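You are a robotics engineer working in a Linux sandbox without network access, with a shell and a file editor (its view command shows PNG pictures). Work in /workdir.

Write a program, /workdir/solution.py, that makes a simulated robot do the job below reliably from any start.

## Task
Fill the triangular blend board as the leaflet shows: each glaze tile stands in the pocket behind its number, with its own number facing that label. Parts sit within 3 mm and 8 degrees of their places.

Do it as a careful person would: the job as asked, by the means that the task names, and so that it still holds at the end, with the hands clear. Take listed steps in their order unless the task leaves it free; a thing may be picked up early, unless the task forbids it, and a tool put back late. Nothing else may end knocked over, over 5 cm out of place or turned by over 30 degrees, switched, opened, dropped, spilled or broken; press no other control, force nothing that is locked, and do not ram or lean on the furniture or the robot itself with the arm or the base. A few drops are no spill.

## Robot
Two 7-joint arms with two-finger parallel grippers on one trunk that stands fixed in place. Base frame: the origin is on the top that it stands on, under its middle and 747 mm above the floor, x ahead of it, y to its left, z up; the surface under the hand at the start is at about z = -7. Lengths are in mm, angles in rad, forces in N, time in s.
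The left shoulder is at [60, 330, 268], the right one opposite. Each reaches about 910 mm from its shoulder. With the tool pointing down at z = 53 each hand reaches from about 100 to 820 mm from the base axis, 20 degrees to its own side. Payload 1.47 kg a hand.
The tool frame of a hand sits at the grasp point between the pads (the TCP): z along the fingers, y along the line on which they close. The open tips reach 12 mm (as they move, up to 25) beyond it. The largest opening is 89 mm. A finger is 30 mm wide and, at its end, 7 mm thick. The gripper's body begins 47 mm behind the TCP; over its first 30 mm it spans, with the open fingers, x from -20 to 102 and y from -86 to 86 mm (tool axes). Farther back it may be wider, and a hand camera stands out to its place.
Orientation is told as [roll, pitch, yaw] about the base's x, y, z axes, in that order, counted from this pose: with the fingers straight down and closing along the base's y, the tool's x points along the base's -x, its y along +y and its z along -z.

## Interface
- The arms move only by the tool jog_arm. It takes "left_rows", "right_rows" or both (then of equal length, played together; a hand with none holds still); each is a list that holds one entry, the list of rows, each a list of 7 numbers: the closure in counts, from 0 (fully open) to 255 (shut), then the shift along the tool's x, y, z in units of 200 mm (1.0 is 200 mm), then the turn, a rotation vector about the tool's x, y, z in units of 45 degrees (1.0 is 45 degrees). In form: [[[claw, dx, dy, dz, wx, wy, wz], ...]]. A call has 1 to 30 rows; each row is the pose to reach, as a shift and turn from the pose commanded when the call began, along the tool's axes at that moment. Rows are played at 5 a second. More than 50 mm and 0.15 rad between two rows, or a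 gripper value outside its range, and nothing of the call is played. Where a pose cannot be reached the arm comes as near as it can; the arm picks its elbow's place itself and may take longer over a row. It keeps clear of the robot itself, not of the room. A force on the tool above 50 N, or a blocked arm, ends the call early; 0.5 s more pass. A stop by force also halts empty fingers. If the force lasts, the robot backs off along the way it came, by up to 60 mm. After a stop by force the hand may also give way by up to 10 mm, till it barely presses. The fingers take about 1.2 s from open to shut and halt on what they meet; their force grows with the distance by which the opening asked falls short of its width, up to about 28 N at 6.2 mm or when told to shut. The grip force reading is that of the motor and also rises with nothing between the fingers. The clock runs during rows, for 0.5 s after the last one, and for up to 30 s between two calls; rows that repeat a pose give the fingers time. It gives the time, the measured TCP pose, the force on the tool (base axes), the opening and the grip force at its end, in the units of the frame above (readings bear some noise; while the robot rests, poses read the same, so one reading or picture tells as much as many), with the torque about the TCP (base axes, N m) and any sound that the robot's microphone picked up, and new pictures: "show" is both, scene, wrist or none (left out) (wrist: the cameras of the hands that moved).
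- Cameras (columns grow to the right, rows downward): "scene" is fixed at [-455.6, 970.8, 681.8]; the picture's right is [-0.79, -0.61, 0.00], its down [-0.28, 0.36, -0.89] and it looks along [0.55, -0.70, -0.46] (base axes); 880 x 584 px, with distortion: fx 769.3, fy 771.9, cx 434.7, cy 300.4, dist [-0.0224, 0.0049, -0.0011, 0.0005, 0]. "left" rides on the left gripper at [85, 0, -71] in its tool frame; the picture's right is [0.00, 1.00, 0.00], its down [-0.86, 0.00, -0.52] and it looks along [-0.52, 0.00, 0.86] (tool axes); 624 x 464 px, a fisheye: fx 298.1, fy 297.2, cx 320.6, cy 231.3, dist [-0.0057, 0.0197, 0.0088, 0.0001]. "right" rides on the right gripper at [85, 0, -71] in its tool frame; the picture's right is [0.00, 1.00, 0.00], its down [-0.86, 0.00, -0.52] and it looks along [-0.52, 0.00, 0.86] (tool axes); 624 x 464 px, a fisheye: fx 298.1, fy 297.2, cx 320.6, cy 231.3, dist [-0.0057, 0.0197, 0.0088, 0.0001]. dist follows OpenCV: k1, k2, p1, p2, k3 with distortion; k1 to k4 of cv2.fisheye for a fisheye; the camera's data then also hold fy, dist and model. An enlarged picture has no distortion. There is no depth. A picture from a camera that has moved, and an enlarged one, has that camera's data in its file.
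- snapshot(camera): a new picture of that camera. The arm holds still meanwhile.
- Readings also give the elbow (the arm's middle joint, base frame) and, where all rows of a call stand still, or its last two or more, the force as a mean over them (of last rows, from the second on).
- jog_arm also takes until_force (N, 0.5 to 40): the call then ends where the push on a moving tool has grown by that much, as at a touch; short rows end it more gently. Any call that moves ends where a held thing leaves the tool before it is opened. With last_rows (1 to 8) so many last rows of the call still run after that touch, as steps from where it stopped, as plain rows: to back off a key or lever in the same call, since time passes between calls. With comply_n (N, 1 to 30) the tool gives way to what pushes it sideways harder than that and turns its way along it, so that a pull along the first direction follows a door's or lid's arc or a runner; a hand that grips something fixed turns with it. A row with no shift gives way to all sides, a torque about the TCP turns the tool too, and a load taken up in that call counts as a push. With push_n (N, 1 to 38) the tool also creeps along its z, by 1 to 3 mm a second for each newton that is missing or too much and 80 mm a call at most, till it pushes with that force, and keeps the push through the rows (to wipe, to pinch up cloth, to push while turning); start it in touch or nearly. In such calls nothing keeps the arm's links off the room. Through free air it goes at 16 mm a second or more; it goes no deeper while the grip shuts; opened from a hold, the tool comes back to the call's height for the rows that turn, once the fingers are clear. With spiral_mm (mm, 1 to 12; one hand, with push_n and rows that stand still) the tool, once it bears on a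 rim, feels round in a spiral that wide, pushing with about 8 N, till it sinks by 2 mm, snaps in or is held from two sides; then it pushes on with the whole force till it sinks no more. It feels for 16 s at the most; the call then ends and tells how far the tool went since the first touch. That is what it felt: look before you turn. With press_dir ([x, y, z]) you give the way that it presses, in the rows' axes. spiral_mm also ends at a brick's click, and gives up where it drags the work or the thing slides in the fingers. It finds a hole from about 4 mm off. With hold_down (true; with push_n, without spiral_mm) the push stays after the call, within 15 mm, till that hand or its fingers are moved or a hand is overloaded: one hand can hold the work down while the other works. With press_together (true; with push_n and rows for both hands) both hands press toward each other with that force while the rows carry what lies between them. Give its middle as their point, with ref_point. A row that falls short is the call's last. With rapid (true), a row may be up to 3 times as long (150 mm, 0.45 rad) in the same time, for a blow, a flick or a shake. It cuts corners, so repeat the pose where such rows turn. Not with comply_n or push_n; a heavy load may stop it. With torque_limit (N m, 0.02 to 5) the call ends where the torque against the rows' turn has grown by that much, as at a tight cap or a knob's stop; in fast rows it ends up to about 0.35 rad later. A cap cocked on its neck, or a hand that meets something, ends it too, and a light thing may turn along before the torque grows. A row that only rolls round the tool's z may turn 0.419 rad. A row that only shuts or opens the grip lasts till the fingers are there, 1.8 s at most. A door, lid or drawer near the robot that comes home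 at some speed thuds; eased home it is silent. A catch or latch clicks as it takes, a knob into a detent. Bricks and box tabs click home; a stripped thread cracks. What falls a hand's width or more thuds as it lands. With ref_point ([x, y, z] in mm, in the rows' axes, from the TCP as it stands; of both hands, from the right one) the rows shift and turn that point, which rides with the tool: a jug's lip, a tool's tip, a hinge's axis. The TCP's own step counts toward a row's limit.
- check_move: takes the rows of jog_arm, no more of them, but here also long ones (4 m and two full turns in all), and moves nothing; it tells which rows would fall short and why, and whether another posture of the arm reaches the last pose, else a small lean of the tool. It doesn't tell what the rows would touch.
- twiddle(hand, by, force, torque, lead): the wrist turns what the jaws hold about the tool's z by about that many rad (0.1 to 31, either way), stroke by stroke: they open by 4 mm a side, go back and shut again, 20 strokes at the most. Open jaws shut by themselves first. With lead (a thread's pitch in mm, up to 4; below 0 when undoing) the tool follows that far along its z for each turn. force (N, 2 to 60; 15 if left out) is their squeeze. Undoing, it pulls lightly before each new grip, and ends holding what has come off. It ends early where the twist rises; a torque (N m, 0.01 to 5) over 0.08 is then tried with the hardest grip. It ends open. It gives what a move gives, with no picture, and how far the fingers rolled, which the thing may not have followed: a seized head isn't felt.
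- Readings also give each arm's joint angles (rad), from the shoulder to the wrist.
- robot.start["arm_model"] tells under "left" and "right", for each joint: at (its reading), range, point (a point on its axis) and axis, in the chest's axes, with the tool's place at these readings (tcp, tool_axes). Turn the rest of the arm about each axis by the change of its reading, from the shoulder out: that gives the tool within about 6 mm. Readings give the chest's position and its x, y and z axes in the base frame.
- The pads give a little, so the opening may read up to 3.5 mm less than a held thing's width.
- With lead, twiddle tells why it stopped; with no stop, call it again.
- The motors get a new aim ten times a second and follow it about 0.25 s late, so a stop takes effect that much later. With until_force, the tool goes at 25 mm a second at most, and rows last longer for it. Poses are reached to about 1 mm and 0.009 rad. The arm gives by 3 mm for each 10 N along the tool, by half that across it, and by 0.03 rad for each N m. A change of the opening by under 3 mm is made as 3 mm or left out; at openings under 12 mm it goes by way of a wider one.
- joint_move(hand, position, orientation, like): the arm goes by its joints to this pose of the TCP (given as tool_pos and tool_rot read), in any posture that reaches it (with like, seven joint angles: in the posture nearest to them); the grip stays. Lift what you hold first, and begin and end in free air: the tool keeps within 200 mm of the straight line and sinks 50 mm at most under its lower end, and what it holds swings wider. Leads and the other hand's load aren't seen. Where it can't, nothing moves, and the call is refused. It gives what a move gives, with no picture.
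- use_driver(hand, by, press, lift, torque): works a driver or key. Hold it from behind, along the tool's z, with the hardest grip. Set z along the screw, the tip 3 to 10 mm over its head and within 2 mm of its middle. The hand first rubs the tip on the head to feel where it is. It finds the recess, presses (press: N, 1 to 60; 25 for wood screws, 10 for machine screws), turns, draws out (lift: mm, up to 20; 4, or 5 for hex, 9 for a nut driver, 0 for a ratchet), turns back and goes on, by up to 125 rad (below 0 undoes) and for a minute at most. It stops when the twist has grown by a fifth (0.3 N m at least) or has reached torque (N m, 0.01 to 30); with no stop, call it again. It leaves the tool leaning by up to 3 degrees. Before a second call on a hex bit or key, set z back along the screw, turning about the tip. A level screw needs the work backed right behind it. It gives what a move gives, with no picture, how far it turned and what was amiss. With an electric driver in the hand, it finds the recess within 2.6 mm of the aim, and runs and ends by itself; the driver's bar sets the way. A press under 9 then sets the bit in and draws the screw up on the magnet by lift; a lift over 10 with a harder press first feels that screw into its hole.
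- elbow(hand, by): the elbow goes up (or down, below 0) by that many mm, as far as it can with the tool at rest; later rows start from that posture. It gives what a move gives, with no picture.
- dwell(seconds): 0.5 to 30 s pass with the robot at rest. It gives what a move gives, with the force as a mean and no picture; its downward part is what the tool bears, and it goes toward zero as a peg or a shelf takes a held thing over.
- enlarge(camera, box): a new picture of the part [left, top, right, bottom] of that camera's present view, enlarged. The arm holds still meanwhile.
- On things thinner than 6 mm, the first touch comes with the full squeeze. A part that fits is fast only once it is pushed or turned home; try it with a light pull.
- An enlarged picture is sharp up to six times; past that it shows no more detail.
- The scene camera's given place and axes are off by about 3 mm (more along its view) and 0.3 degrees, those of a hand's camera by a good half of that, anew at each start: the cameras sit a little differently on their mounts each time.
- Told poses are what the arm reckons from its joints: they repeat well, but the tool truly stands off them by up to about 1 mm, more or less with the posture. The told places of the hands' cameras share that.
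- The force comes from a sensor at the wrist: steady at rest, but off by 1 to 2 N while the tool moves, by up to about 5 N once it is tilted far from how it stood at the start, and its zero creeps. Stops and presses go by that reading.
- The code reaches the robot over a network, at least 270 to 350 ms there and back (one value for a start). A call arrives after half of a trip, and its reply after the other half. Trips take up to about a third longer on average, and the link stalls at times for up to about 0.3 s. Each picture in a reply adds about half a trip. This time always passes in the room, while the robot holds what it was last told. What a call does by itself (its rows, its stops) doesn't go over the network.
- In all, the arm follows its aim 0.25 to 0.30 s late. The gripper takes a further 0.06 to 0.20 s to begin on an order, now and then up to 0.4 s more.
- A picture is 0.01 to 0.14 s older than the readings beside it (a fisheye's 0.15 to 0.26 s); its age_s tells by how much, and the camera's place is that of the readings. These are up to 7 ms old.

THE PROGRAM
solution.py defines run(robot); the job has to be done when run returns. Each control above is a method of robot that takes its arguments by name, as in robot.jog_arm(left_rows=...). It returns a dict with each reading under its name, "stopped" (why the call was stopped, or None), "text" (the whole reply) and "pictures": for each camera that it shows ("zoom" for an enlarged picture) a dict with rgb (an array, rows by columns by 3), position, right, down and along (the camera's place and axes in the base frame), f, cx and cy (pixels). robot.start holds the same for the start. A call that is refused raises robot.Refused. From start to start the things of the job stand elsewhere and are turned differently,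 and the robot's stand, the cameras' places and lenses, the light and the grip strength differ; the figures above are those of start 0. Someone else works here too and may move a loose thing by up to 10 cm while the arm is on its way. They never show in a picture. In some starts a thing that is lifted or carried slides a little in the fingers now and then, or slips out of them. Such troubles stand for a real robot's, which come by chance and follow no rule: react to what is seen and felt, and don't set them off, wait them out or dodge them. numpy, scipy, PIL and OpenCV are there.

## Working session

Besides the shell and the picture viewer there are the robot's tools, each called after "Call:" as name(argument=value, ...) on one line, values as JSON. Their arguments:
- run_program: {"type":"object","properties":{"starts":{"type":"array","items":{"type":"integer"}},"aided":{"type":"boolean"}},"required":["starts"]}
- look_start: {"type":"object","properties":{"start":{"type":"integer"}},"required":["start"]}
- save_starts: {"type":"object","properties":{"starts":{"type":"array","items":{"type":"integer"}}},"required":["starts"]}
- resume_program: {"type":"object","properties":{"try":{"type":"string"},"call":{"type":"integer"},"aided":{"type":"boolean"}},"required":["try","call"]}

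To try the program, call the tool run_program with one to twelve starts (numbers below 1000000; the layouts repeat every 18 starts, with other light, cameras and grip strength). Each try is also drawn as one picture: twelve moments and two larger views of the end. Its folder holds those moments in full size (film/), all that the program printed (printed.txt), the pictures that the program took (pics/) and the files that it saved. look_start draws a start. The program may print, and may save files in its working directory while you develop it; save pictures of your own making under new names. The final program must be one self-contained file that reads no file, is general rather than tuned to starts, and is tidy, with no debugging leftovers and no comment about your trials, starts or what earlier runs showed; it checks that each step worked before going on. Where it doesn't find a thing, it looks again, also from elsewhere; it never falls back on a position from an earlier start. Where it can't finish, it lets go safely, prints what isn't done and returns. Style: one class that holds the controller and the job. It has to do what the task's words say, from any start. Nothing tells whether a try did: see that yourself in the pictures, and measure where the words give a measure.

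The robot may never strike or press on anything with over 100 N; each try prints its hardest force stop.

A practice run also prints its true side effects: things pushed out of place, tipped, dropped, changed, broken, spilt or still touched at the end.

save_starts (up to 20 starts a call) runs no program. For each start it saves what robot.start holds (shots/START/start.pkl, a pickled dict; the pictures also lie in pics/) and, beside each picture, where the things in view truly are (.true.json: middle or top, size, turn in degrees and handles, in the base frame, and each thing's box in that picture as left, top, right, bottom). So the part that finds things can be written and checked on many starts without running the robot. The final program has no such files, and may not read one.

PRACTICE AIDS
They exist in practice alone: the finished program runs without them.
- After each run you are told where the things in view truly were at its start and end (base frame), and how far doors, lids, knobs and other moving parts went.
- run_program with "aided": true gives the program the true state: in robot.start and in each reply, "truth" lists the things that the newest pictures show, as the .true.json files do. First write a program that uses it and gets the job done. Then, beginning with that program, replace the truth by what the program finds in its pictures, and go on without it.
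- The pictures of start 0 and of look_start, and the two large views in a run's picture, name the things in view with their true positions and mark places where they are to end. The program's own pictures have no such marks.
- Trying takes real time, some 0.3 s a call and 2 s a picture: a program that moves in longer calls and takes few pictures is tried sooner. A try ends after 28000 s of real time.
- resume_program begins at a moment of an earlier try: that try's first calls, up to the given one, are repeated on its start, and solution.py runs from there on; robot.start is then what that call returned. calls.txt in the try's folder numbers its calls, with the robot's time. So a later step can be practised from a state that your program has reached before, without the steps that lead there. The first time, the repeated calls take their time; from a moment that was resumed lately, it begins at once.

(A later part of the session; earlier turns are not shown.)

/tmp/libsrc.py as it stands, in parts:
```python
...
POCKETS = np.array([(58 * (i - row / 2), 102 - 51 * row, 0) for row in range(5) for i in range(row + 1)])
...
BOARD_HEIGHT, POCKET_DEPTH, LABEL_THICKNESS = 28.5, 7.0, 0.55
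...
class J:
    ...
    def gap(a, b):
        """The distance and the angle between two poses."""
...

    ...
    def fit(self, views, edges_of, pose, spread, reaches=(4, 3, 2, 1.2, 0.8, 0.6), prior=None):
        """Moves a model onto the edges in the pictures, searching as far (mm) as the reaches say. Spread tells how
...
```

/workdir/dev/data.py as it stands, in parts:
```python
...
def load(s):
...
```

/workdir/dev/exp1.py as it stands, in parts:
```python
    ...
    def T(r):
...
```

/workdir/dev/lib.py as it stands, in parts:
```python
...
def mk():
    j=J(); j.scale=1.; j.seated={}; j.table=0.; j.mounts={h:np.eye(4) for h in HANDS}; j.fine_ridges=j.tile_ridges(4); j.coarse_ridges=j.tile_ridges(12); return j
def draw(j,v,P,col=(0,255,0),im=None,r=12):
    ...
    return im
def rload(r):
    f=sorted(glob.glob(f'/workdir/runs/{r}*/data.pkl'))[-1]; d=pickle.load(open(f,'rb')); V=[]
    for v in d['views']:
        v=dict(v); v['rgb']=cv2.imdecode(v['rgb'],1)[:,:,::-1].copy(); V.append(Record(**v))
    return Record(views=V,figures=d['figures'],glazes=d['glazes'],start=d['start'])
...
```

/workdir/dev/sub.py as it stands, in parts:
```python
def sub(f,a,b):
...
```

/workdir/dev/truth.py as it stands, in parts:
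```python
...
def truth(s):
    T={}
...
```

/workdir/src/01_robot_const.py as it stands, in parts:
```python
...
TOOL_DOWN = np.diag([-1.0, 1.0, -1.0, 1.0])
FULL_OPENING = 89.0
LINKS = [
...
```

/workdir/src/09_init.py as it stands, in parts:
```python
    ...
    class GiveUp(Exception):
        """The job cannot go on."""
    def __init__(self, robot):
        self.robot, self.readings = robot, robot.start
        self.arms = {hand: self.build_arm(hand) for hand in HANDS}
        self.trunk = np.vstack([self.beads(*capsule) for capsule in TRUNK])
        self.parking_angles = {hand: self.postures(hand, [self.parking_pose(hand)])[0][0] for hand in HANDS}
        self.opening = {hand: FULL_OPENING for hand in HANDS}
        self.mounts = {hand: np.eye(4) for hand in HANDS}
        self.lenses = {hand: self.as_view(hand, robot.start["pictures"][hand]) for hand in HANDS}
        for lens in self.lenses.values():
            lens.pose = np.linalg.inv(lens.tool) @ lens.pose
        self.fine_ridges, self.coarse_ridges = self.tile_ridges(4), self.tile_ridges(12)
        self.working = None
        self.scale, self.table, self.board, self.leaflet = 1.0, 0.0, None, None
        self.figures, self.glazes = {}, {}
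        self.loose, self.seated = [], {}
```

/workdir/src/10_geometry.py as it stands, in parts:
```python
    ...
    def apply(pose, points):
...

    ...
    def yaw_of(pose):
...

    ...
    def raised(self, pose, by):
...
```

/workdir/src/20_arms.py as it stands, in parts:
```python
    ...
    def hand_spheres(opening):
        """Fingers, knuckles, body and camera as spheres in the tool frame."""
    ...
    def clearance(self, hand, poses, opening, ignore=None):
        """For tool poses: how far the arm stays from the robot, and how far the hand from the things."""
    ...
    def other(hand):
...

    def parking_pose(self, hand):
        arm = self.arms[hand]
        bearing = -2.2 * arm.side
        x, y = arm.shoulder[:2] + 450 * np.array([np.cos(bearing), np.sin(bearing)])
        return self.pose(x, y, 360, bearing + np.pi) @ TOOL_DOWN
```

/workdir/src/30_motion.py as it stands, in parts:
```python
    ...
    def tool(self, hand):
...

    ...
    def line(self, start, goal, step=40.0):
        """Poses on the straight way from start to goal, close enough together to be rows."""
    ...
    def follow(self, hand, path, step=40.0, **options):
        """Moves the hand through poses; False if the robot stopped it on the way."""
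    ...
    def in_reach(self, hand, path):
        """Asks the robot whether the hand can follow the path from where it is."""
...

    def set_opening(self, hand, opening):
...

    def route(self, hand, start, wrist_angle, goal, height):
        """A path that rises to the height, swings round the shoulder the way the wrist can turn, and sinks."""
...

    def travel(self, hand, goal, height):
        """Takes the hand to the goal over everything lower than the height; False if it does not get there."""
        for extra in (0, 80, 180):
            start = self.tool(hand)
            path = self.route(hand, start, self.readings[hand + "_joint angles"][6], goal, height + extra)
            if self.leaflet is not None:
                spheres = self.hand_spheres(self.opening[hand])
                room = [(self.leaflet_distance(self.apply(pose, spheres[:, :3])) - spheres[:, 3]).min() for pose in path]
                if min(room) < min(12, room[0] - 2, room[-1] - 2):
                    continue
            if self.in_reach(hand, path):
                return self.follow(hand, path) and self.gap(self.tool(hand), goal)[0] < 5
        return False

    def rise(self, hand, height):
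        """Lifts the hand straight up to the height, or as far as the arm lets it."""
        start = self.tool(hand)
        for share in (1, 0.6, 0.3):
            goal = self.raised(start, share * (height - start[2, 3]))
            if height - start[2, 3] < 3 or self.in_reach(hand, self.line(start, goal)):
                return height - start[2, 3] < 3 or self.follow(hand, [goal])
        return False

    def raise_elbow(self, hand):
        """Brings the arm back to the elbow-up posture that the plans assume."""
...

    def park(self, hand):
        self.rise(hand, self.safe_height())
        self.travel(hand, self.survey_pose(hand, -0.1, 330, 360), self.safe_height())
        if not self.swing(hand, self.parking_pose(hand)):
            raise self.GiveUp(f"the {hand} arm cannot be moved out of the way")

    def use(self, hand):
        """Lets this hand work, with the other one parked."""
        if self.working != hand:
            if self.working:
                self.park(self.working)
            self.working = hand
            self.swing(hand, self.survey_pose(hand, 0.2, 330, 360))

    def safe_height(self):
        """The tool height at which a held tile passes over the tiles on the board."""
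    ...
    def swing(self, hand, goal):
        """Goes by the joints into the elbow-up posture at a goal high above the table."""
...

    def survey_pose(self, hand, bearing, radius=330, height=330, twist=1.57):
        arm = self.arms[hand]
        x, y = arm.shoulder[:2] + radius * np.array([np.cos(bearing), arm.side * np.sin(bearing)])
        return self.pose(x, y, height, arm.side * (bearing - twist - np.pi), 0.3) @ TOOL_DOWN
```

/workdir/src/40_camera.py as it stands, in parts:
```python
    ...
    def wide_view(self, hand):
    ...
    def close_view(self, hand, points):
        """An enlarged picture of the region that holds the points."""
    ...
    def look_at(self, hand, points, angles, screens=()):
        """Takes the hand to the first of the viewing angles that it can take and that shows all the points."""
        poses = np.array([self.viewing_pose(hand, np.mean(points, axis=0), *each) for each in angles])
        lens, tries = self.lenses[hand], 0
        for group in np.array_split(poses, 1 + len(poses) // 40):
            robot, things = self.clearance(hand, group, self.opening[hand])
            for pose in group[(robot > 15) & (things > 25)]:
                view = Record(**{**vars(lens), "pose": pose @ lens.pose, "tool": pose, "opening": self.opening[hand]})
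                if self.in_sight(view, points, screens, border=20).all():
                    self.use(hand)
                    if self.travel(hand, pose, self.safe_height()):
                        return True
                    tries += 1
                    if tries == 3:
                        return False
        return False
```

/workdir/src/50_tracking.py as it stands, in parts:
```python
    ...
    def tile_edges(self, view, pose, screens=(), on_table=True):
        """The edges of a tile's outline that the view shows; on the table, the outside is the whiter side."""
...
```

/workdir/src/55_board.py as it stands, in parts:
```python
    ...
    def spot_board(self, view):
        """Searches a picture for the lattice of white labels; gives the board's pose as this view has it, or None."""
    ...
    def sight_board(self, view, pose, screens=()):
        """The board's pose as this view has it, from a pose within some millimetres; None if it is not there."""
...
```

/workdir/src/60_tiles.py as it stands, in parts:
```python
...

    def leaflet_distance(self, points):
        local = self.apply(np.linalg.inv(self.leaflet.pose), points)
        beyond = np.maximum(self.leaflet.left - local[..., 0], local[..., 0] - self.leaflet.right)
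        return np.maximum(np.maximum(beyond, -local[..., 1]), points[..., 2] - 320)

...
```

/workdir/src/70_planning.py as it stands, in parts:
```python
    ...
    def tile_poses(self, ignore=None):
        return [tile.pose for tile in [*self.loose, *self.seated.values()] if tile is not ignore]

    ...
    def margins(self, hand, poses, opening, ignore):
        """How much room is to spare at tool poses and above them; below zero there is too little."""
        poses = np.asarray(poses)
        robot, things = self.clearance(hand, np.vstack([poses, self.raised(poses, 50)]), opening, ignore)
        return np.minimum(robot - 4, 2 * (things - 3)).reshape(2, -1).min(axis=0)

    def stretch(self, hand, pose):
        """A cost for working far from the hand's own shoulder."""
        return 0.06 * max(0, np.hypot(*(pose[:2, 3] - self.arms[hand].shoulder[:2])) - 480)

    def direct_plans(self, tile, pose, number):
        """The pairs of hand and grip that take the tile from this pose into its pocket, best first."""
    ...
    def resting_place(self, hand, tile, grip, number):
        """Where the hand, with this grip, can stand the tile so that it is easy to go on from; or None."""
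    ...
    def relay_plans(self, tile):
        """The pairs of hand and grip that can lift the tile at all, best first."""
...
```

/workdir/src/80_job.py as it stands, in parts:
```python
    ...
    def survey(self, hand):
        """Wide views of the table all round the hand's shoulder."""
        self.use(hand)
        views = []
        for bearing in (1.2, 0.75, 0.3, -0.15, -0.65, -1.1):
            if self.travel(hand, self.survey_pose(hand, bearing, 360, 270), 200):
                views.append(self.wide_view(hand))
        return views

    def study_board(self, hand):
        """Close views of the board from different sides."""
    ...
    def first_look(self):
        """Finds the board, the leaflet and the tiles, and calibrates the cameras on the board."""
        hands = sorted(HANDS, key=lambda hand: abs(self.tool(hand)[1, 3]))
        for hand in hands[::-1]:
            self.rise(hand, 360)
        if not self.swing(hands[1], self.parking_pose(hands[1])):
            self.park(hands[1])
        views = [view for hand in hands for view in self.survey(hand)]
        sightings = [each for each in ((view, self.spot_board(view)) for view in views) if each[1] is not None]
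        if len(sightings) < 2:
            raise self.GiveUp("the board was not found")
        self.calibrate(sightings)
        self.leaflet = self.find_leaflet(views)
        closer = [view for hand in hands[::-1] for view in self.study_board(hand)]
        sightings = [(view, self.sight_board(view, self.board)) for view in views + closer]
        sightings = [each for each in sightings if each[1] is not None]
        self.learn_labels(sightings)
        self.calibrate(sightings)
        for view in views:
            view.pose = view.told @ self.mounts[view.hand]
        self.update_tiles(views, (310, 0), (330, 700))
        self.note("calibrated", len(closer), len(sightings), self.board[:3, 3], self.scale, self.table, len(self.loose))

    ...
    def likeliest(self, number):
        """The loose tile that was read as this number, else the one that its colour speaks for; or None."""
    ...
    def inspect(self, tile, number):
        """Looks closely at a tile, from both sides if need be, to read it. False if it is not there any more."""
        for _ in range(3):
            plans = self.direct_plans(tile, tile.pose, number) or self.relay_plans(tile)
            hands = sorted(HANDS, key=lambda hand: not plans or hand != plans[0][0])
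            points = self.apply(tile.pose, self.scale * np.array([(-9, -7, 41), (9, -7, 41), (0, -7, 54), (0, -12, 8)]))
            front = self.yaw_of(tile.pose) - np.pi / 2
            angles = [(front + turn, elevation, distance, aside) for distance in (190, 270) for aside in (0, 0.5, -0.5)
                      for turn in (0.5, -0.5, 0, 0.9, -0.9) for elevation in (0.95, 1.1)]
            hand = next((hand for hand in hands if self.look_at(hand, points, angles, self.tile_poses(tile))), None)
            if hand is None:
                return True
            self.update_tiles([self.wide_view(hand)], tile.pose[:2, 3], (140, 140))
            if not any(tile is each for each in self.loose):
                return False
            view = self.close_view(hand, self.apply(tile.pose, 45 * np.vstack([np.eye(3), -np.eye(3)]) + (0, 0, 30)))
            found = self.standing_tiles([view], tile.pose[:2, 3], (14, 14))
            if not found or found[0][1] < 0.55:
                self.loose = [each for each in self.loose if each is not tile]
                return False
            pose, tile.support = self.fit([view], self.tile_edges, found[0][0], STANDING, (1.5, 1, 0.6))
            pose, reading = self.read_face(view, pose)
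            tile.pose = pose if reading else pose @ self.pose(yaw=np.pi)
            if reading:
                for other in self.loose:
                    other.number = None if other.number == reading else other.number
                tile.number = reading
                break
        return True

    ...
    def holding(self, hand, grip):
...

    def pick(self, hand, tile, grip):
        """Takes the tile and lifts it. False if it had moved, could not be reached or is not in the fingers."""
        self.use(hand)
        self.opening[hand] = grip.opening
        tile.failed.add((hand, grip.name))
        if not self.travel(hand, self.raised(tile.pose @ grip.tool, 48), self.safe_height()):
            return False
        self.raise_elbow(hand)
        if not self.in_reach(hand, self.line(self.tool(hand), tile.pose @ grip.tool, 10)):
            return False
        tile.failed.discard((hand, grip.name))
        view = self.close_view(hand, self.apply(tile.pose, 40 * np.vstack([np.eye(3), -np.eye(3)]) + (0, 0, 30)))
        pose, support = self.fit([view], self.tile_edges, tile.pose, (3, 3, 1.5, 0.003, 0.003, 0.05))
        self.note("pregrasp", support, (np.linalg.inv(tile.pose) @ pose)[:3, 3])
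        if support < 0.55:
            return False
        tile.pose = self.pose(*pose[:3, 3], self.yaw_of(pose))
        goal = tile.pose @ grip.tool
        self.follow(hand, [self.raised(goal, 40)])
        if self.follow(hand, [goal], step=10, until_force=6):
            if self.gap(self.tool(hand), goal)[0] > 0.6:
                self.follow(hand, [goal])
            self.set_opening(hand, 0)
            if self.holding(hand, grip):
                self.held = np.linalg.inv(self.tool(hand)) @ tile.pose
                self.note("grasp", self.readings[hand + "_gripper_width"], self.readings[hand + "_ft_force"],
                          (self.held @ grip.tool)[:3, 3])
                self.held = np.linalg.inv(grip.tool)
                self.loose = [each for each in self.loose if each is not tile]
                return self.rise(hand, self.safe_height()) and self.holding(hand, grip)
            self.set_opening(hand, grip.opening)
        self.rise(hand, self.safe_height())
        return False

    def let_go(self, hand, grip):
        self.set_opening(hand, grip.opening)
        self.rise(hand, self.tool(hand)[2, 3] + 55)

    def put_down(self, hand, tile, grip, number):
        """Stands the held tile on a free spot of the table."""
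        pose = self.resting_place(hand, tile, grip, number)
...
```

```bash
cd /workdir && cut -c1-420 runs/011_start0/log.txt
```

```text
['stopped', 'text', 'time', 'left_tool_pos', 'left_tool_rot', 'left_ft_force', 'left_wrist_torque', 'left_gripper_width', 'left_gripper_force', 'left_joint angles', 'left_elbow', 'right_tool_pos', 'right_tool_rot', 'right_ft_force', 'right_wrist_torque', 'right_gripper_width', 'right_gripper_force', 'right_joint angles', 'right_elbow', "left joints allow a turn about the tool's z of", 'chest position', 'chest axes', 
t213.2 d [  0.   0. -12.] meas [ -0.33   0.66 -11.8 ] err [-0.33  0.66  0.2 ] rot [ 0.  0. -0.] [0.1, -0.1, -0.8] 
t214.3 d [0. 0. 0.] meas [ -0.33   0.66 -11.7 ] err [-0.33  0.66  0.3 ] rot [ 0.  0. -0.] [0.1, 0.0, -0.9] 
t217.1 d [0. 0. 0.] meas [ -0.33   0.66 -11.7 ] err [-0.33  0.66  0.3 ] rot [ 0.  0. -0.] [0.2, 0.0, -0.9] 
t218.1 d [0.3 0.  0. ] meas [ -0.33   0.66 -11.7 ] err [-0.63  0.66  0.3 ] rot [ 0.  0. -0.] [0.1, 0.0, -1.0] 
t219.3 d [0.3 0.  0. ] meas [  1.08   0.71 -11.5 ] err [0.48 0.71 0.5 ] rot [ 0.  0. -0.] [0.2, -0.1, -0.9] 
t220.4 d [0.3 0.  0. ] meas [  0.98   0.72 -11.6 ] err [0.08 0.72 0.4 ] rot [ 0.  0. -0.] [0.1, -0.1, -0.9] 
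t221.4 d [-0.3 -0.  -0. ] meas [  0.98   0.72 -11.6 ] err [0.38 0.72 0.4 ] rot [ 0.  0. -0.] [0.2, -0.1, -0.7] 
t222.5 d [-0.3 -0.  -0. ] meas [  0.98   0.72 -11.6 ] err [0.68 0.72 0.4 ] rot [ 0.  0. -0.] [0.2, -0.1, -0.9] 
t223.7 d [-0.3 -0.  -0. ] meas [ -0.42   0.78 -12.4 ] err [-0.42  0.78 -0.4 ] rot [-0.  0. -2.] [0.1, -0.2, -0.7] 
t224.8 d [1. 0. 0.] meas [  1.29   0.78 -12.  ] err [0.29 0.78 0.  ] rot [ 0.  0. -0.] [0.1, 0.0, -0.8] 
t225.9 d [-1. -0. -0.] meas [  0.29  -0.11 -12.  ] err [ 0.29 -0.11 -0.  ] rot [-0.  0. -2.] [0.3, -0.1, -0.8] 
t227.0 d [3. 0. 0.] meas [  2.79   0.72 -12.3 ] err [-0.21  0.72 -0.3 ] rot [ 1.  0. -0.] [0.2, -0.1, -0.8] 
t228.2 d [-3. -0. -0.] meas [  0.16   0.51 -11.7 ] err [0.16 0.51 0.3 ] rot [-0.  0. -2.] [0.1, -0.1, -0.7] 
t229.3 d [0.  0.3 0. ] meas [  0.27   0.6  -11.7 ] err [0.27 0.3  0.3 ] rot [ 0.  0. -0.] [0.1, -0.2, -0.8] 
t230.3 d [0.  0.3 0. ] meas [  0.27   0.6  -11.7 ] err [ 0.27 -0.    0.3 ] rot [ 0.  0. -0.] [0.3, -0.2, -0.7] 
t231.4 d [0.  0.3 0. ] meas [  0.27   0.6  -11.7 ] err [ 0.27 -0.3   0.3 ] rot [ 0.  0. -0.] [0.1, -0.1, -0.8] 
t232.6 d [-0.  -0.3 -0. ] meas [  0.27   0.6  -11.7 ] err [ 0.27 -0.    0.3 ] rot [ 0.  0. -0.] [0.1, 0.0, -0.8] 
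t233.6 d [-0.  -0.3 -0. ] meas [  0.27   0.6  -11.7 ] err [0.27 0.3  0.3 ] rot [ 0.  0. -0.] [0.1, -0.1, -0.8] 
t234.8 d [-0.  -0.3 -0. ] meas [  0.27   0.6  -11.7 ] err [0.27 0.6  0.3 ] rot [ 0.  0. -0.] [0.1, -0.1, -0.7] 
t235.9 d [0. 1. 0.] meas [  0.27   0.6  -11.7 ] err [ 0.27 -0.4   0.3 ] rot [ 0.  0. -0.] [0.1, -0.1, -0.8] 
t237.0 d [-0. -1. -0.] meas [  0.27   0.6  -11.7 ] err [0.27 0.6  0.3 ] rot [ 0.  0. -0.] [0.1, 0.1, -0.8] 
t238.1 d [0. 3. 0.] meas [  0.03   3.84 -11.59] err [0.03 0.84 0.41] rot [ 0.  0. -0.] [0.1, 0.0, -0.7] 
t239.2 d [-0. -3. -0.] meas [ -0.05   0.43 -12.  ] err [-0.05  0.43  0.  ] rot [-0.  0. -2.] [0.1, -0.1, -0.8] 
t240.7 d [ 0.  0. -9.] meas [ -0.32   0.78 -21.1 ] err [-0.32  0.78 -0.1 ] rot [ 1.  0. -0.] [0.1, -0.1, -1.0] 
t241.8 d [0. 0. 3.] meas [ -0.02   0.74 -17.7 ] err [-0.02  0.74  0.3 ] rot [ 1.  0. -0.] [0.2, -0.2, -0.9] 
t243.0 d [0. 0. 3.] meas [  0.25   0.5  -14.5 ] err [0.25 0.5  0.5 ] rot [ 1.  0. -0.] [0.3, -0.1, -0.9] 
t244.1 d [0. 0. 3.] meas [  0.14   0.41 -11.6 ] err [0.14 0.41 0.4 ] rot [ 1.  0. -0.] [0.0, 0.0, -1.1] 
t245.6 d [ 0.  0. -9.] meas [ -0.01   0.85 -20.7 ] err [-0.01  0.85  0.3 ] rot [ 1.  0. -0.] [0.2, 0.1, -1.0] 
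t246.8 d [0. 0. 3.] meas [ -0.03   0.64 -18.1 ] err [-0.03  0.64 -0.1 ] rot [ 1.  0. -0.] [0.4, -0.1, -0.8] 
t247.9 d [0. 0. 3.] meas [  0.14   0.42 -14.7 ] err [0.14 0.42 0.3 ] rot [ 1.  0. -0.] [0.1, -0.1, -0.9] 
t248.9 d [0. 0. 3.] meas [  0.24   0.4  -11.8 ] err [0.24 0.4  0.2 ] rot [ 1.  0. -0.] [0.2, -0.2, -0.8] 
t250.0 d [ 1.26 -0.4   2.8 ] meas [ 1.83  0.22 -9.5 ] err [ 0.58  0.61 -0.3 ] rot [ 1.  0. -0.] [0.0, -0.1, -0.7] 
t257.0 d [0. 0. 0.] meas [-1.89  1.12  0.2 ] err [-3.14  1.52  9.4 ] rot [ 0.01  4.01 -3.99] [0.1, -0.6, 0.5] stopped in row 3 (left hand): it sank and bears again, or is held from two sides; the commanded pose is now the measured one
time: 257.0 | left_tool_pos: [444.1, 39.3, 72.5] | left_tool_rot: [0.002, 0.004, 1.463] | left_ft_force: [0.1, -0.6, 0.5] | left_mean force: [-0.8, 0.33, 6.25] | left_wrist_torque: [0.02, 0.0, 0.01] | left_gripper_width: 12.7 | left_gripper_force: 27.4 | left_joint angles: [0.625, 0.272, 0.023, 2.187, -0.005, 0.682, -1.028] | left_elbow: [163.9, 253.1, 536.0] | right_tool_pos: [-204.2, -693.6, 360.0] | right_tool_rot
t258.7 d [  0.    0.  -12.2] meas [ -1.43   0.69 -12.5 ] err [-2.69  1.09  8.9 ] rot [ 2.01  4.   -4.  ] [0.2, -0.2, -0.8] 
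t259.8 d [1.43 0.81 3.5 ] meas [-0.9   1.83 -8.2 ] err [-0.9   0.33  0.8 ] rot [ 0.    2.01 -4.  ] [0.1, 0.0, -0.7] 
t277.9 d [0. 0. 0.] meas [-0.38  1.96  0.  ] err [-0.38  0.46  9.  ] rot [  9.03   4.96 -14.01] [0.0, 0.2, 8.3] 
time: 277.9 | left_tool_pos: [443.1, 37.9, 72.7] | left_tool_rot: [-0.007, 0.005, 1.473] | left_ft_force: [0.0, 0.2, 8.3] | left_mean force: [0.23, 0.27, 6.96] | left_wrist_torque: [0.16, 0.08, 0.0] | left_gripper_width: 12.4 | left_gripper_force: 28.1 | left_joint angles: [0.607, 0.269, 0.044, 2.194, -0.017, 0.67, -1.005] | left_elbow: [163.8, 254.9, 536.8] | right_tool_pos: [-204.3, -693.6, 360.0] | right_tool_rot:
t279.8 d [  0.   0. -12.] meas [-1.8   3.74 -6.59] err [-1.8   2.24 14.41] rot [  7.03   4.98 -14.01] [0.9, 0.4, -0.3] 
t280.9 d [-0.2  -1.74 -2.41] meas [-1.59  2.01 -9.2 ] err [ 0.41  0.01 -0.2 ] rot [  5.05   6.99 -14.  ] [0.2, 0.0, -0.5] 
t299.0 d [0. 0. 0.] meas [0.93 5.63 0.01] err [2.93 3.63 9.01] rot [43.99  7.04  1.86] [8.8, -3.9, 4.4] 
time: 299.0 | left_tool_pos: [439.3, 37.0, 72.7] | left_tool_rot: [-0.042, 0.007, 1.457] | left_ft_force: [8.8, -3.9, 4.4] | left_mean force: [-0.31, 0.32, 6.7] | left_wrist_torque: [-0.06, -0.35, 0.06] | left_gripper_width: 12.4 | left_gripper_force: 27.8 | left_joint angles: [0.599, 0.248, 0.063, 2.234, -0.052, 0.621, -0.983] | left_elbow: [159.1, 257.9, 539.1] | right_tool_pos: [-204.3, -693.6, 360.0] | right_tool
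t300.8 d [  0.     0.   -12.01] meas [-1.22 10.61 -5.58] err [ 0.78  8.61 15.43] rot [28.    2.02  1.98] [4.3, -1.9, -2.8] 
t301.9 d [  2.22 -13.11  -3.42] meas [ 0.93  0.22 -8.9 ] err [-0.07  2.72  0.1 ] rot [16.   -1.97  5.01] [0.1, -0.2, -0.6] 
t319.4 d [0. 0. 0.] meas [ 0.63 -0.66 -6.8 ] err [-0.37  1.84  2.2 ] rot [20.96  5.14 15.96] [-1.0, 0.5, 7.1] 
time: 319.4 | left_tool_pos: [445.6, 36.6, 79.5] | left_tool_rot: [-0.019, 0.005, 1.443] | left_ft_force: [-1.0, 0.5, 7.1] | left_mean force: [-0.66, -0.26, 7.17] | left_wrist_torque: [0.06, 0.04, 0.0] | left_gripper_width: 12.7 | left_gripper_force: 28.1 | left_joint angles: [0.564, 0.257, 0.089, 2.19, -0.044, 0.677, -1.016] | left_elbow: [162.9, 258.9, 537.9] | right_tool_pos: [-204.3, -693.6, 360.0] | right_tool_r
t321.2 d [ 0.   0.  -5.2] meas [-0.34  0.56 -7.4 ] err [-1.34  3.06  6.8 ] rot [16.97  4.1  15.97] [0.2, -0.1, -0.6] 
t322.4 d [ 0.34 -0.86 -1.6 ] meas [ 0.1 -0.9 -9.5] err [ 0.1 -0.6 -0.5] rot [18.96  5.12 15.96] [0.1, -0.1, -0.7] 
t339.9 d [0. 0. 0.] meas [ 0.4  -0.03 -6.6 ] err [0.4  0.27 2.4 ] rot [19.93  3.34 41.98] [-0.8, -2.4, 5.9] 
time: 339.9 | left_tool_pos: [445.0, 36.9, 79.3] | left_tool_rot: [-0.018, 0.003, 1.417] | left_ft_force: [-0.8, -2.4, 5.9] | left_mean force: [-0.87, -1.16, 7.12] | left_wrist_torque: [-0.04, -0.04, -0.01] | left_gripper_width: 12.7 | left_gripper_force: 28.0 | left_joint angles: [0.543, 0.257, 0.11, 2.192, -0.052, 0.677, -1.033] | left_elbow: [164.1, 261.1, 538.0] | right_tool_pos: [-204.3, -693.6, 360.0] | right_t
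t341.6 d [ 0.   0.  -5.4] meas [-2.1   1.05 -6.9 ] err [-2.1   1.35  7.5 ] rot [17.95  4.16 22.97] [0.0, -0.2, -0.7] 
```

```bash
cd /workdir && head -c 900 runs/011_start0/log.txt | tail -c 500; echo; cat > /tmp/a.py <<'EOF'
import sys; sys.path.insert(0,'/workdir/dev')
import pickle
d=pickle.load(open('/workdir/runs/010_start0/data.pkl','rb'))
for i,v in enumerate(d['views']):
    if v['kind']=='aim': print(i,v['call'],v['truth']['number one tile'],v['truth']['blend board'],list(v['truth'])); break
print([(i,v['kind']) for i,v in enumerate(d['views'])][17:30])
EOF
python3 /tmp/a.py; ls -la runs/010_start0/data.pkl; du -sh runs; df -h /workdir | tail -1; cat dev/sub.py; sed -n 1,200p dev/data.py | grep -n "def "
```

```text
ion', 'chest axes', 'stopped in row 8 (left hand)', 'truth', 'pictures', 'arm_model'] /workdir/runs/011_start0 True
t213.2 d [  0.   0. -12.] meas [ -0.33   0.66 -11.8 ] err [-0.33  0.66  0.2 ] rot [ 0.  0. -0.] [0.1, -0.1, -0.8] 
t214.3 d [0. 0. 0.] meas [ -0.33   0.66 -11.7 ] err [-0.33  0.66  0.3 ] rot [ 0.  0. -0.] [0.1, 0.0, -0.9] 
t217.1 d [0. 0. 0.] meas [ -0.33   0.66 -11.7 ] err [-0.33  0.66  0.3 ] rot [ 0.  0. -0.] [0.2, 0.0, -0.9] 
t218.1 d [0.3 0.  0. ] meas [ -0.33   0.66 -11.7 ] er
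21 98 {'name': 'number one tile', 'centre': [445.0, 38.0, 119.0], 'size': [34.0, 25.0, 62.0], 'yaw': -96.0, 'tilt': 0, 'foot_top_z': [88.0, 150.0]} {'name': 'blend board', 'centre': [334.0, 49.0, 8.0], 'size': [381.0, 296.0, 31.0], 'yaw': -96.0, 'tilt': 0, 'foot_top_z': [-7.0, 23.0]} ['number one tile', 'number two tile', 'number three tile', 'number four tile', 'number five tile', 'number six tile', 'number seven tile', 'number eight tile', 'number nine tile', 'number ten tile', 'number eleven tile', 'number twelve tile', 'number thirteen tile', 'number fourteen tile', 'number fifteen tile', 'blend board', 'leaflet', 'beige kiln shelf']
[(17, 'study_board'), (18, 'inspect'), (19, 'inspect'), (20, 'pick'), (21, 'aim'), (22, 'aim'), (23, 'aim'), (24, 'inspect'), (25, 'inspect'), (26, 'pick'), (27, 'aim'), (28, 'aim'), (29, 'inspect')]
-rw-r--r-- 1 agent agent 8841277 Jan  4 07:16 runs/010_start0/data.pkl
246M	runs
/dev/vda        252G  1.7G   80G   3% /
def sub(f,a,b):
    f='/workdir/'+f; s=open(f).read(); assert s.count(a)==1,(f,a,s.count(a)); open(f,'w').write(s.replace(a,b))
5:def load(s):
14:def sheet(ims,cols,out,sc=1.0,labels=None):
```

```bash
cd /workdir && cat > /tmp/ed.py <<'EOF'
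import sys; sys.path.insert(0,'/workdir/dev')
from sub import sub
import re
s=open('/workdir/src/30_motion.py').read()
a=s.index('    def travel('); b=s.index('    def rise(')
s=s[:a]+'''    def clear_route(self, hand, goal):
        """A route to the goal that passes the leaflet and that the arm can follow as it stands; or None."""
        spheres = self.hand_spheres(self.opening[hand])
        for height in self.safe_height() + np.array([0, 80, 180]):
            path = self.route(hand, self.tool(hand), self.readings[hand + "_joint angles"][6], goal, height)
            room = [(self.leaflet_distance(self.apply(pose, spheres[:, :3])) - spheres[:, 3]).min() for pose in path]
            if min(room) >= min(12, room[0] - 2, room[-1] - 2) and self.in_reach(hand, path):
                return path
        return None

    def travel(self, hand, goal):
        """Takes the hand over the tiles to the goal, if need be by a detour; False if it does not get there."""
        path = self.clear_route(hand, goal)
        for detour in (self.home_pose(hand), self.raised(goal, HIGH_UP - goal[2, 3])):
            if path is None:
                self.note("detour", hand, goal[:3, 3])
                self.rise(hand, HIGH_UP)
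                if self.tool(hand)[2, 3] > self.safe_height() + 40 and self.swing(hand, detour):
                    path = self.clear_route(hand, goal)
        return path is not None and self.follow(hand, path) and self.gap(self.tool(hand), goal)[0] < 5

    def settle(self, hand, goal):
        """Goes to a goal nearby from a little aside, since the joints stick in very short moves."""
        return self.follow(hand, [self.pose(2.5, 2.5, 2) @ goal] * 2 + [goal], step=20)

'''+s[b:]
open('/workdir/src/30_motion.py','w').write(s)
sub('src/30_motion.py','''        self.travel(hand, self.survey_pose(hand, -0.1, 330, 360), self.safe_height())
''','''        self.travel(hand, self.home_pose(hand))
''')
sub('src/30_motion.py','self.swing(hand, self.survey_pose(hand, 0.2, 330, 360))','self.swing(hand, self.home_pose(hand))')
sub('src/30_motion.py','''    def survey_pose(self, hand, bearing, radius=330, height=330, twist=1.57):
''','''    def home_pose(self, hand):
        return self.survey_pose(hand, 0.0, 330, HIGH_UP)

    def survey_pose(self, hand, bearing, radius, height):
''')
sub('src/30_motion.py','arm.side * (bearing - twist - np.pi), 0.3)','arm.side * (bearing + np.pi / 2), 0.3)')
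sub('src/01_robot_const.py','FULL_OPENING = 89.0','FULL_OPENING, HIGH_UP = 89.0, 360.0')
sub('src/20_arms.py','self.pose(x, y, 360, bearing','self.pose(x, y, HIGH_UP, bearing')
sub('src/40_camera.py','self.travel(hand, pose, self.safe_height())','self.travel(hand, pose)')
sub('src/60_tiles.py','''    def leaflet_distance(self, points):
''','''    def leaflet_distance(self, points):
        if self.leaflet is None:
            return np.full(points.shape[:-1], 1000.0)
''')
sub('src/09_init.py','self.loose, self.seated = [], {}','self.loose, self.seated, self.held = [], set(), None')
sub('src/70_planning.py','return [tile.pose for tile in [*self.loose, *self.seated.values()] if tile is not ignore]','return [tile.pose for tile in self.loose if tile is not ignore] + [self.pocket(each) for each in self.seated]')
sub('src/70_planning.py','''        robot, things = self.clearance(hand, np.vstack([poses, self.raised(poses, 50)]), opening, ignore)
        return np.minimum(robot - 4, 2 * (things - 3)).reshape(2, -1).min(axis=0)''','''        above = poses.copy()
        above[:, 2, 3] = self.safe_height()
        robot, things = self.clearance(hand, np.vstack([poses, self.raised(poses, 30), above]), opening, ignore)
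        return np.minimum(robot - 4, 2 * (things - 3)).reshape(3, -1).min(axis=0)''')
sub('src/70_planning.py','return 0.06 * max(0, np.hypot(*(pose[:2, 3] - self.arms[hand].shoulder[:2])) - 480)','return 0.06 * max(0, np.hypot(*(pose[:2, 3] - self.arms[hand].shoulder[:2])) - 430)')
J='src/80_job.py'
sub(J,'self.survey_pose(hand, bearing, 360, 270), 200)','self.survey_pose(hand, bearing, 360, 270))')
sub(J,'self.rise(hand, 360)','self.rise(hand, HIGH_UP)')
sub(J,'''            angles = [(front + turn, elevation, distance, aside) for distance in (190, 270) for aside in (0, 0.5, -0.5)
                      for turn in (0.5, -0.5, 0, 0.9, -0.9) for elevation in (0.95, 1.1)]
''','''            angles = [(front + turn, elevation, distance, aside) for aside in (0, 0.5, -0.5, 1, -1, 1.5, -1.5)
                      for distance in (190, 270) for turn in (0.5, -0.5, 0, 0.9, -0.9) for elevation in (0.95, 1.12)]
''')
s=open('/workdir/'+J).read()
s=s[:s.index('    def pick(')]+'''    def pick(self, hand, tile, grip):
        """Takes the tile and lifts it. False if it had moved, could not be reached or is not in the fingers."""
        self.use(hand)
        self.opening[hand] = grip.opening
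        tile.failed.add((hand, grip.name))
        if not self.travel(hand, self.raised(tile.pose @ grip.tool, 48)):
            return False
        self.raise_elbow(hand)
        if not self.in_reach(hand, self.line(self.tool(hand), tile.pose @ grip.tool, 10)):
            return False
        tile.failed.discard((hand, grip.name))
        view = self.close_view(hand, self.apply(tile.pose, 40 * np.vstack([np.eye(3), -np.eye(3)]) + (0, 0, 30)))
        pose, support = self.fit([view], self.tile_edges, tile.pose, (3, 3, 1.5, 0.003, 0.003, 0.05))
        self.note("pregrasp", support, (np.linalg.inv(tile.pose) @ pose)[:3, 3])
        if support < 0.55:
            return False
        tile.pose = self.pose(*pose[:3, 3], self.yaw_of(pose))
        goal = tile.pose @ grip.tool
        self.settle(hand, self.raised(goal, 40))
        if self.follow(hand, [goal], step=10, until_force=6):
            self.set_opening(hand, 0)
            if self.holding(hand, grip):
                self.note("grasp", self.readings[hand + "_gripper_width"], self.readings[hand + "_ft_force"],
                          (np.linalg.inv(self.tool(hand)) @ goal)[:3, 3])  #~
                self.held = np.linalg.inv(grip.tool)
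                self.loose = [each for each in self.loose if each is not tile]
                return self.rise(hand, self.safe_height()) and self.holding(hand, grip)
            self.set_opening(hand, grip.opening)
        self.rise(hand, self.safe_height())
        return False

    def let_go(self, hand, grip):
        self.set_opening(hand, grip.opening)
        self.held = None
        self.rise(hand, self.tool(hand)[2, 3] + 55)

    def put_down(self, hand, tile, grip, number):
        """Stands the held tile on a free spot of the table."""
        for pose in (self.resting_place(hand, tile, grip, number), tile.pose):
            if pose is not None and self.travel(hand, self.raised(pose @ np.linalg.inv(self.held), 15)):
                self.follow(hand, [self.raised(self.tool(hand), -23)], step=3, until_force=3)
                tile.pose = self.tool(hand) @ self.held
                tile.pose, tile.failed = self.pose(*tile.pose[:2, 3], self.table, self.yaw_of(tile.pose)), set()
                self.loose.append(tile)
                self.let_go(hand, grip)
                return
            if not self.holding(hand, grip):
                return
        raise self.GiveUp("there is no way to put the tile down")

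    def aim(self, hand, number):
        """Sees the held tile and its pocket in one picture; gives the tool pose that puts the one into the other."""
        pocket, tile = self.pocket(number), self.tool(hand) @ self.held
        around = self.scale * np.array([(50, 0, 7), (-50, 0, 7), (0, 40, 7), (0, -80, 7)])
        view = self.close_view(hand, np.vstack([self.apply(pocket, around), self.apply(tile, [(0, 0, 0), (0, 0, 62)])]))
        tile, support = self.fit([view], lambda v, p: self.tile_edges(v, p, on_table=False), tile,
                                 (2, 2, 1, 0.004, 0.01, 0.004), (3, 2, 1.2, 0.8, 0.6))
        board = self.sight_board(view, self.board, self.tile_poses() + [tile])
        self.note("aim", support, (np.linalg.inv(self.tool(hand) @ self.held) @ tile)[:3, 3],
                  None if board is None else (np.linalg.inv(self.board) @ board)[:3, 3])  #~
        if board is None or support < 0.4:
            return None
        pocket = self.pose(*self.pocket(number, board)[:3, 3], self.yaw_of(board))
        tile[:3, :3] = (self.tool(hand) @ self.held)[:3, :3]
        return pocket @ np.linalg.inv(tile) @ self.tool(hand)

    def seat(self, hand, tile, grip, number):
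        """Carries the held tile to its pocket and stands it in."""
        goal = self.pocket(number) @ np.linalg.inv(self.held)
        if not self.travel(hand, self.raised(goal, 66 * self.scale + 4)):
            return False
        self.raise_elbow(hand)
        goal = self.aim(hand, number)
        depth = POCKET_DEPTH * self.scale
        for _ in range(3):
            if goal is None or not self.settle(hand, self.raised(goal, depth + 7)):
                return False
            goal = self.aim(hand, number)
            if goal is None or not self.settle(hand, self.raised(goal, depth + 3)):
                return False
            self.follow(hand, [self.raised(self.tool(hand), -depth - 8)], step=2, until_force=3)
            self.note("down", (np.linalg.inv(goal @ self.held) @ self.tool(hand) @ self.held)[:3, 3])
            if 0.5 < (self.tool(hand) - goal)[2, 3] / depth < 1.4:
                self.follow(hand, [self.tool(hand)] * 3, push_n=6, spiral_mm=3)
                self.note("spiral", (np.linalg.inv(goal @ self.held) @ self.tool(hand) @ self.held)[:3, 3],
                          self.gap(goal, self.tool(hand))[1], self.readings[hand + "_ft_force"])  #~
            if (self.tool(hand) - goal)[2, 3] < depth / 2:
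                self.seated.add(number)
                self.let_go(hand, grip)
                self.verify(hand, number)
                return True
            self.rise(hand, goal[2, 3] + depth + 7)
        return False

    def verify(self, hand, number):
        pocket = self.pocket(number)
        view = self.close_view(hand, self.apply(pocket, self.scale * np.array([(50, 0, 7), (-50, 0, 7), (0, 40, 7), (0, -80, 7), (0, 0, 70)])))
        board = self.sight_board(view, self.board, self.tile_poses())
        pocket = self.pocket(number, board)
        tile, support = self.fit([view], lambda v, p: self.tile_edges(v, p, on_table=False), pocket, (3, 3, 4, 0.05, 0.05, 0.05))
        self.note("verify", support, (np.linalg.inv(pocket) @ tile)[:3, 3], self.gap(pocket, tile)[1], None if board is None else (np.linalg.inv(self.board) @ board)[:3, 3])

    def search(self, hand, middle):
        points = np.r_[middle, self.table] + 130 * np.array([(1, 0, 0), (-1, 0, 0), (0, 1, 0), (0, -1, 0)])
        self.opening[hand], views = FULL_OPENING, []
        for azimuth in (np.pi, 1.2, -1.2):
            angles = [(azimuth + turn, elevation, distance, aside) for distance in (260, 330)
                      for turn in (0, 0.4, -0.4) for elevation in (1.05, 1.25) for aside in (0, 0.5, -0.5, 1, -1)]
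            if self.look_at(hand, (points + points.mean(axis=0)) / 2, angles):
                views.append(self.close_view(hand, points))

    def find_board_again(self, hand):
        if self.travel(hand, self.survey_pose(hand, 0.9, 380, 300)):
            board = self.spot_board(self.wide_view(hand))
            self.note("board again", None if board is None else board[:3, 3])
            if board is not None:
                self.board = self.pose(*board[:2, 3], self.board[2, 3], self.yaw_of(board))

    def fill(self, number):
        """Gets the tile with this number into its pocket."""
        for _ in range(12):
            tile = self.likeliest(number)
            if tile is None:
                return False
            if not self.inspect(tile, number) or tile.number not in (number, None):
                self.note("not it", tile.number, tile.pose[:2, 3])
                continue
            plans = self.direct_plans(tile, tile.pose, number) if tile.number else []
            direct, plans = bool(plans), plans or self.relay_plans(tile)
            if not plans:
                return False
            hand, grip = plans[0]
            self.note("plan", number, tile.number, direct, hand, *grip.name, tile.pose[:3, 3])
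            if not self.pick(hand, tile, grip):
                self.note("pick failed", self.readings["stopped"])
            elif direct and self.seat(hand, tile, grip, number):
                return True
            if self.held is not None and self.holding(hand, grip):
                self.put_down(hand, tile, grip, number)
                if direct and self.held is None:
                    self.find_board_again(hand)
            if self.held is not None:
                self.note("DROPPED", self.tool(hand)[:3, 3])
                self.held = None
                self.search(hand, self.tool(hand)[:2, 3])
                return False
        return False

    def run(self):
        self.first_look()
        for number in range(1, 16):
            if not self.fill(number):
                self.note("NOT DONE", number)
        self.study_board(self.working)
'''
open('/workdir/'+J,'w').write(s)
EOF
python3 /tmp/ed.py
cat > dev/wrap.py <<'EOF'


import json, os, pickle, time, traceback
NAMES = "one two three four five six seven eight nine ten eleven twelve thirteen fourteen fifteen".split()
SHORT = {f'number {n} tile': f't{i + 1}' for i, n in enumerate(NAMES)}
KEYS = ('board', 'scale', 'table', 'held', 'loose', 'seated', 'leaflet', 'mounts', 'working', 'opening')
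np.set_printoptions(suppress=True, precision=2, linewidth=200)
class Spy:
    def __init__(s, r):
        s.r = r; s.start = r.start; s.Refused = r.Refused; s.T = {}; s.n = 0; s.job = None; s.target = None; s.take(r.start)
    def take(s, r):
        for t in r.get('truth') or []:
            o = s.T.get(t['name']); s.T[t['name']] = t; name = SHORT.get(t['name'], t['name'])
            if o and 'centre' in t and name != s.target and (np.linalg.norm(np.subtract(t['centre'], o['centre'])) > 2.5 or abs(t.get('tilt', 0) - o.get('tilt', 0)) > 3):
                s.job.note('MOVED', name, o['centre'], o.get('yaw'), '->', t['centre'], t.get('yaw'), 'tilt', t.get('tilt'))
    def __getattr__(s, n):
        def f(**k):
            s.n += 1
            try: r = getattr(s.r, n)(**k)
            except s.Refused as e:
                s.job.note('REFUSED', n, str(e)[:200]); raise
            if r.get('pictures'): s.take(r)
            if r.get('stopped') and 'as much as was asked' not in r['stopped'] and 'it sank' not in r['stopped']: s.job.note('STOP', n, r['stopped'], r.get(s.job.working + '_tool_pos') if s.job.working else '')
            if n == 'check_move' and 'fall short' in r['text']: s.job.note('SHORT', r['text'][:260].replace('\n', ' '))
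            if any(w in r['text'].lower() for w in ('sound', 'thud', 'heard')): s.job.note('SOUND', [l for l in r['text'].split('\n') if any(w in l.lower() for w in ('sound', 'thud', 'heard'))])
            return r
        return f
class Dev(BlendBoardJob):
    def note(s, *a):
        if a[0] == 'plan':
            s.robot.target = f't{a[1]}'; s.number = a[1]
            s.plans = getattr(s, 'plans', 0) + 1
        if a[0] in ('aim', 'verify', 'pregrasp') and s.robot.T and hasattr(s, 'number'):
            t = s.robot.T.get(f'number {NAMES[s.number - 1]} tile')
            if t and a[0] == 'aim':
                H = s.held.pose if hasattr(s.held, 'pose') else s.held
                a += ('TRUE', np.round(s.apply(np.linalg.inv(s.tool(s.working) @ H), t['centre']) - (0, 0, 29.3 * s.scale), 1), t.get('tilt'))
            elif t and a[0] == 'verify': a += ('TRUE', s.true_error(s.number))
        print(f"[{s.robot.n} t{s.readings['time']:.0f}]", *[round(float(x), 2) if isinstance(x, (float, np.floating)) else x for x in a], file=s.log, flush=True)
        if a[0] == 'plan' and s.plans > a[1] + SLACK or s.robot.n > 2200 and a[0] == 'plan': raise RuntimeError('too much trouble')
    def true_error(s, n):
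        t, b = s.robot.T.get(f'number {NAMES[n - 1]} tile'), s.robot.T.get('blend board')
        if not t or not b: return None
        k = b['size'][0] / 361.8; e = s.apply(np.linalg.inv(s.pose(*b['centre'], np.radians(b['yaw']))), t['centre']) - k * (POCKETS[n - 1] + (0, 3.5, 37))
        return [round(float(x), 1) for x in e] + [round((t.get('yaw', 0) - b['yaw'] + 180) % 360 - 180), t.get('tilt')]
    def as_view(s, hand, picture):
        v = super().as_view(hand, picture)
        if hasattr(s, 'kept'):
            import inspect as I
            d = {k: x for k, x in vars(v).items() if k != 'tones'}; d['rgb'] = cv2.imencode('.jpg', v.rgb[:, :, ::-1], [1, 92, cv2.IMWRITE_JPEG_SAMPLING_FACTOR, cv2.IMWRITE_JPEG_SAMPLING_FACTOR_444])[1]
            d.update(kind=I.stack()[2].function, call=s.robot.n, truth=dict(s.robot.T), number=getattr(s, 'number', None), state=pickle.dumps({k: getattr(s, k, None) for k in KEYS}))
            os.makedirs('v', exist_ok=True); pickle.dump(d, open(f'v/{s.kept:03d}.pkl', 'wb')); s.note('  view', s.kept, d['kind'], hand); s.kept += 1
            if s.figures and not os.path.exists('data.pkl'): pickle.dump(dict(figures=s.figures, glazes=s.glazes, start=s.first), open('data.pkl', 'wb'))
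        return v
SLACK = 14
def run(robot):
    spy = Spy(robot); j = Dev(spy); spy.job = j; j.kept = 0; j.log = open('log.txt', 'w'); j.first = dict(robot.start); t0 = time.time()
    try: j.run()
    except Exception: traceback.print_exc(); traceback.print_exc(file=j.log)
    finally:
        E = {n: j.true_error(n) for n in range(1, 16)}
        j.note('END cpu', time.process_time(), 'seated', len(j.seated), 'BAD', {n: e for n, e in E.items() if e and (np.abs(e[:3]).max() > 2.6 or abs(e[3]) > 5 or (e[4] or 0) > 4)})
EOF
python3 - <<'EOF'
import sys; sys.path.insert(0,'/workdir/dev')
s=open('/workdir/dev/lib.py').read()
s=s[:s.index('def rload')].replace("'10'<=","'05'<=")+'''class Views:
    def __init__(s,p): s.f=sorted(glob.glob(p+'/v/*.pkl'))
    def __len__(s): return len(s.f)
    def raw(s,i): return Record(**pickle.load(open(s.f[i],'rb')))
    def __getitem__(s,i):
        v=s.raw(i); v.rgb=cv2.imdecode(v.rgb,1)[:,:,::-1].copy(); v.tones=cv2.GaussianBlur(16*np.sqrt(v.rgb,dtype=np.float32),(0,0),.7); return v
def rload(r):
    p=sorted(glob.glob(f'/workdir/runs/{r}'))[-1]; d=pickle.load(open(p+'/data.pkl','rb'))
    return Record(views=Views(p),figures=d['figures'],glazes=d['glazes'],start=d['start'],path=p)
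def at(d,i):
    v=d.views[i]
    j=J(Record(start=d.start)) if not hasattr(d,'j') else d.j; d.j=j; j.note=lambda *a:print('  note',*a)
    vars(j).update(pickle.loads(v.state)); j.figures=d.figures; j.glazes=d.glazes; return j,v
def tr(v,n): return v.truth.get(f'number {NAMES[n-1]} tile' if isinstance(n,int) else n)
'''
s=s.replace("j=J(); j.scale","j=J.__new__(J); j.scale")
open('/workdir/dev/lib.py','w').write(s)
EOF
python3 dev/build.py
```

```text
1269 lines
```

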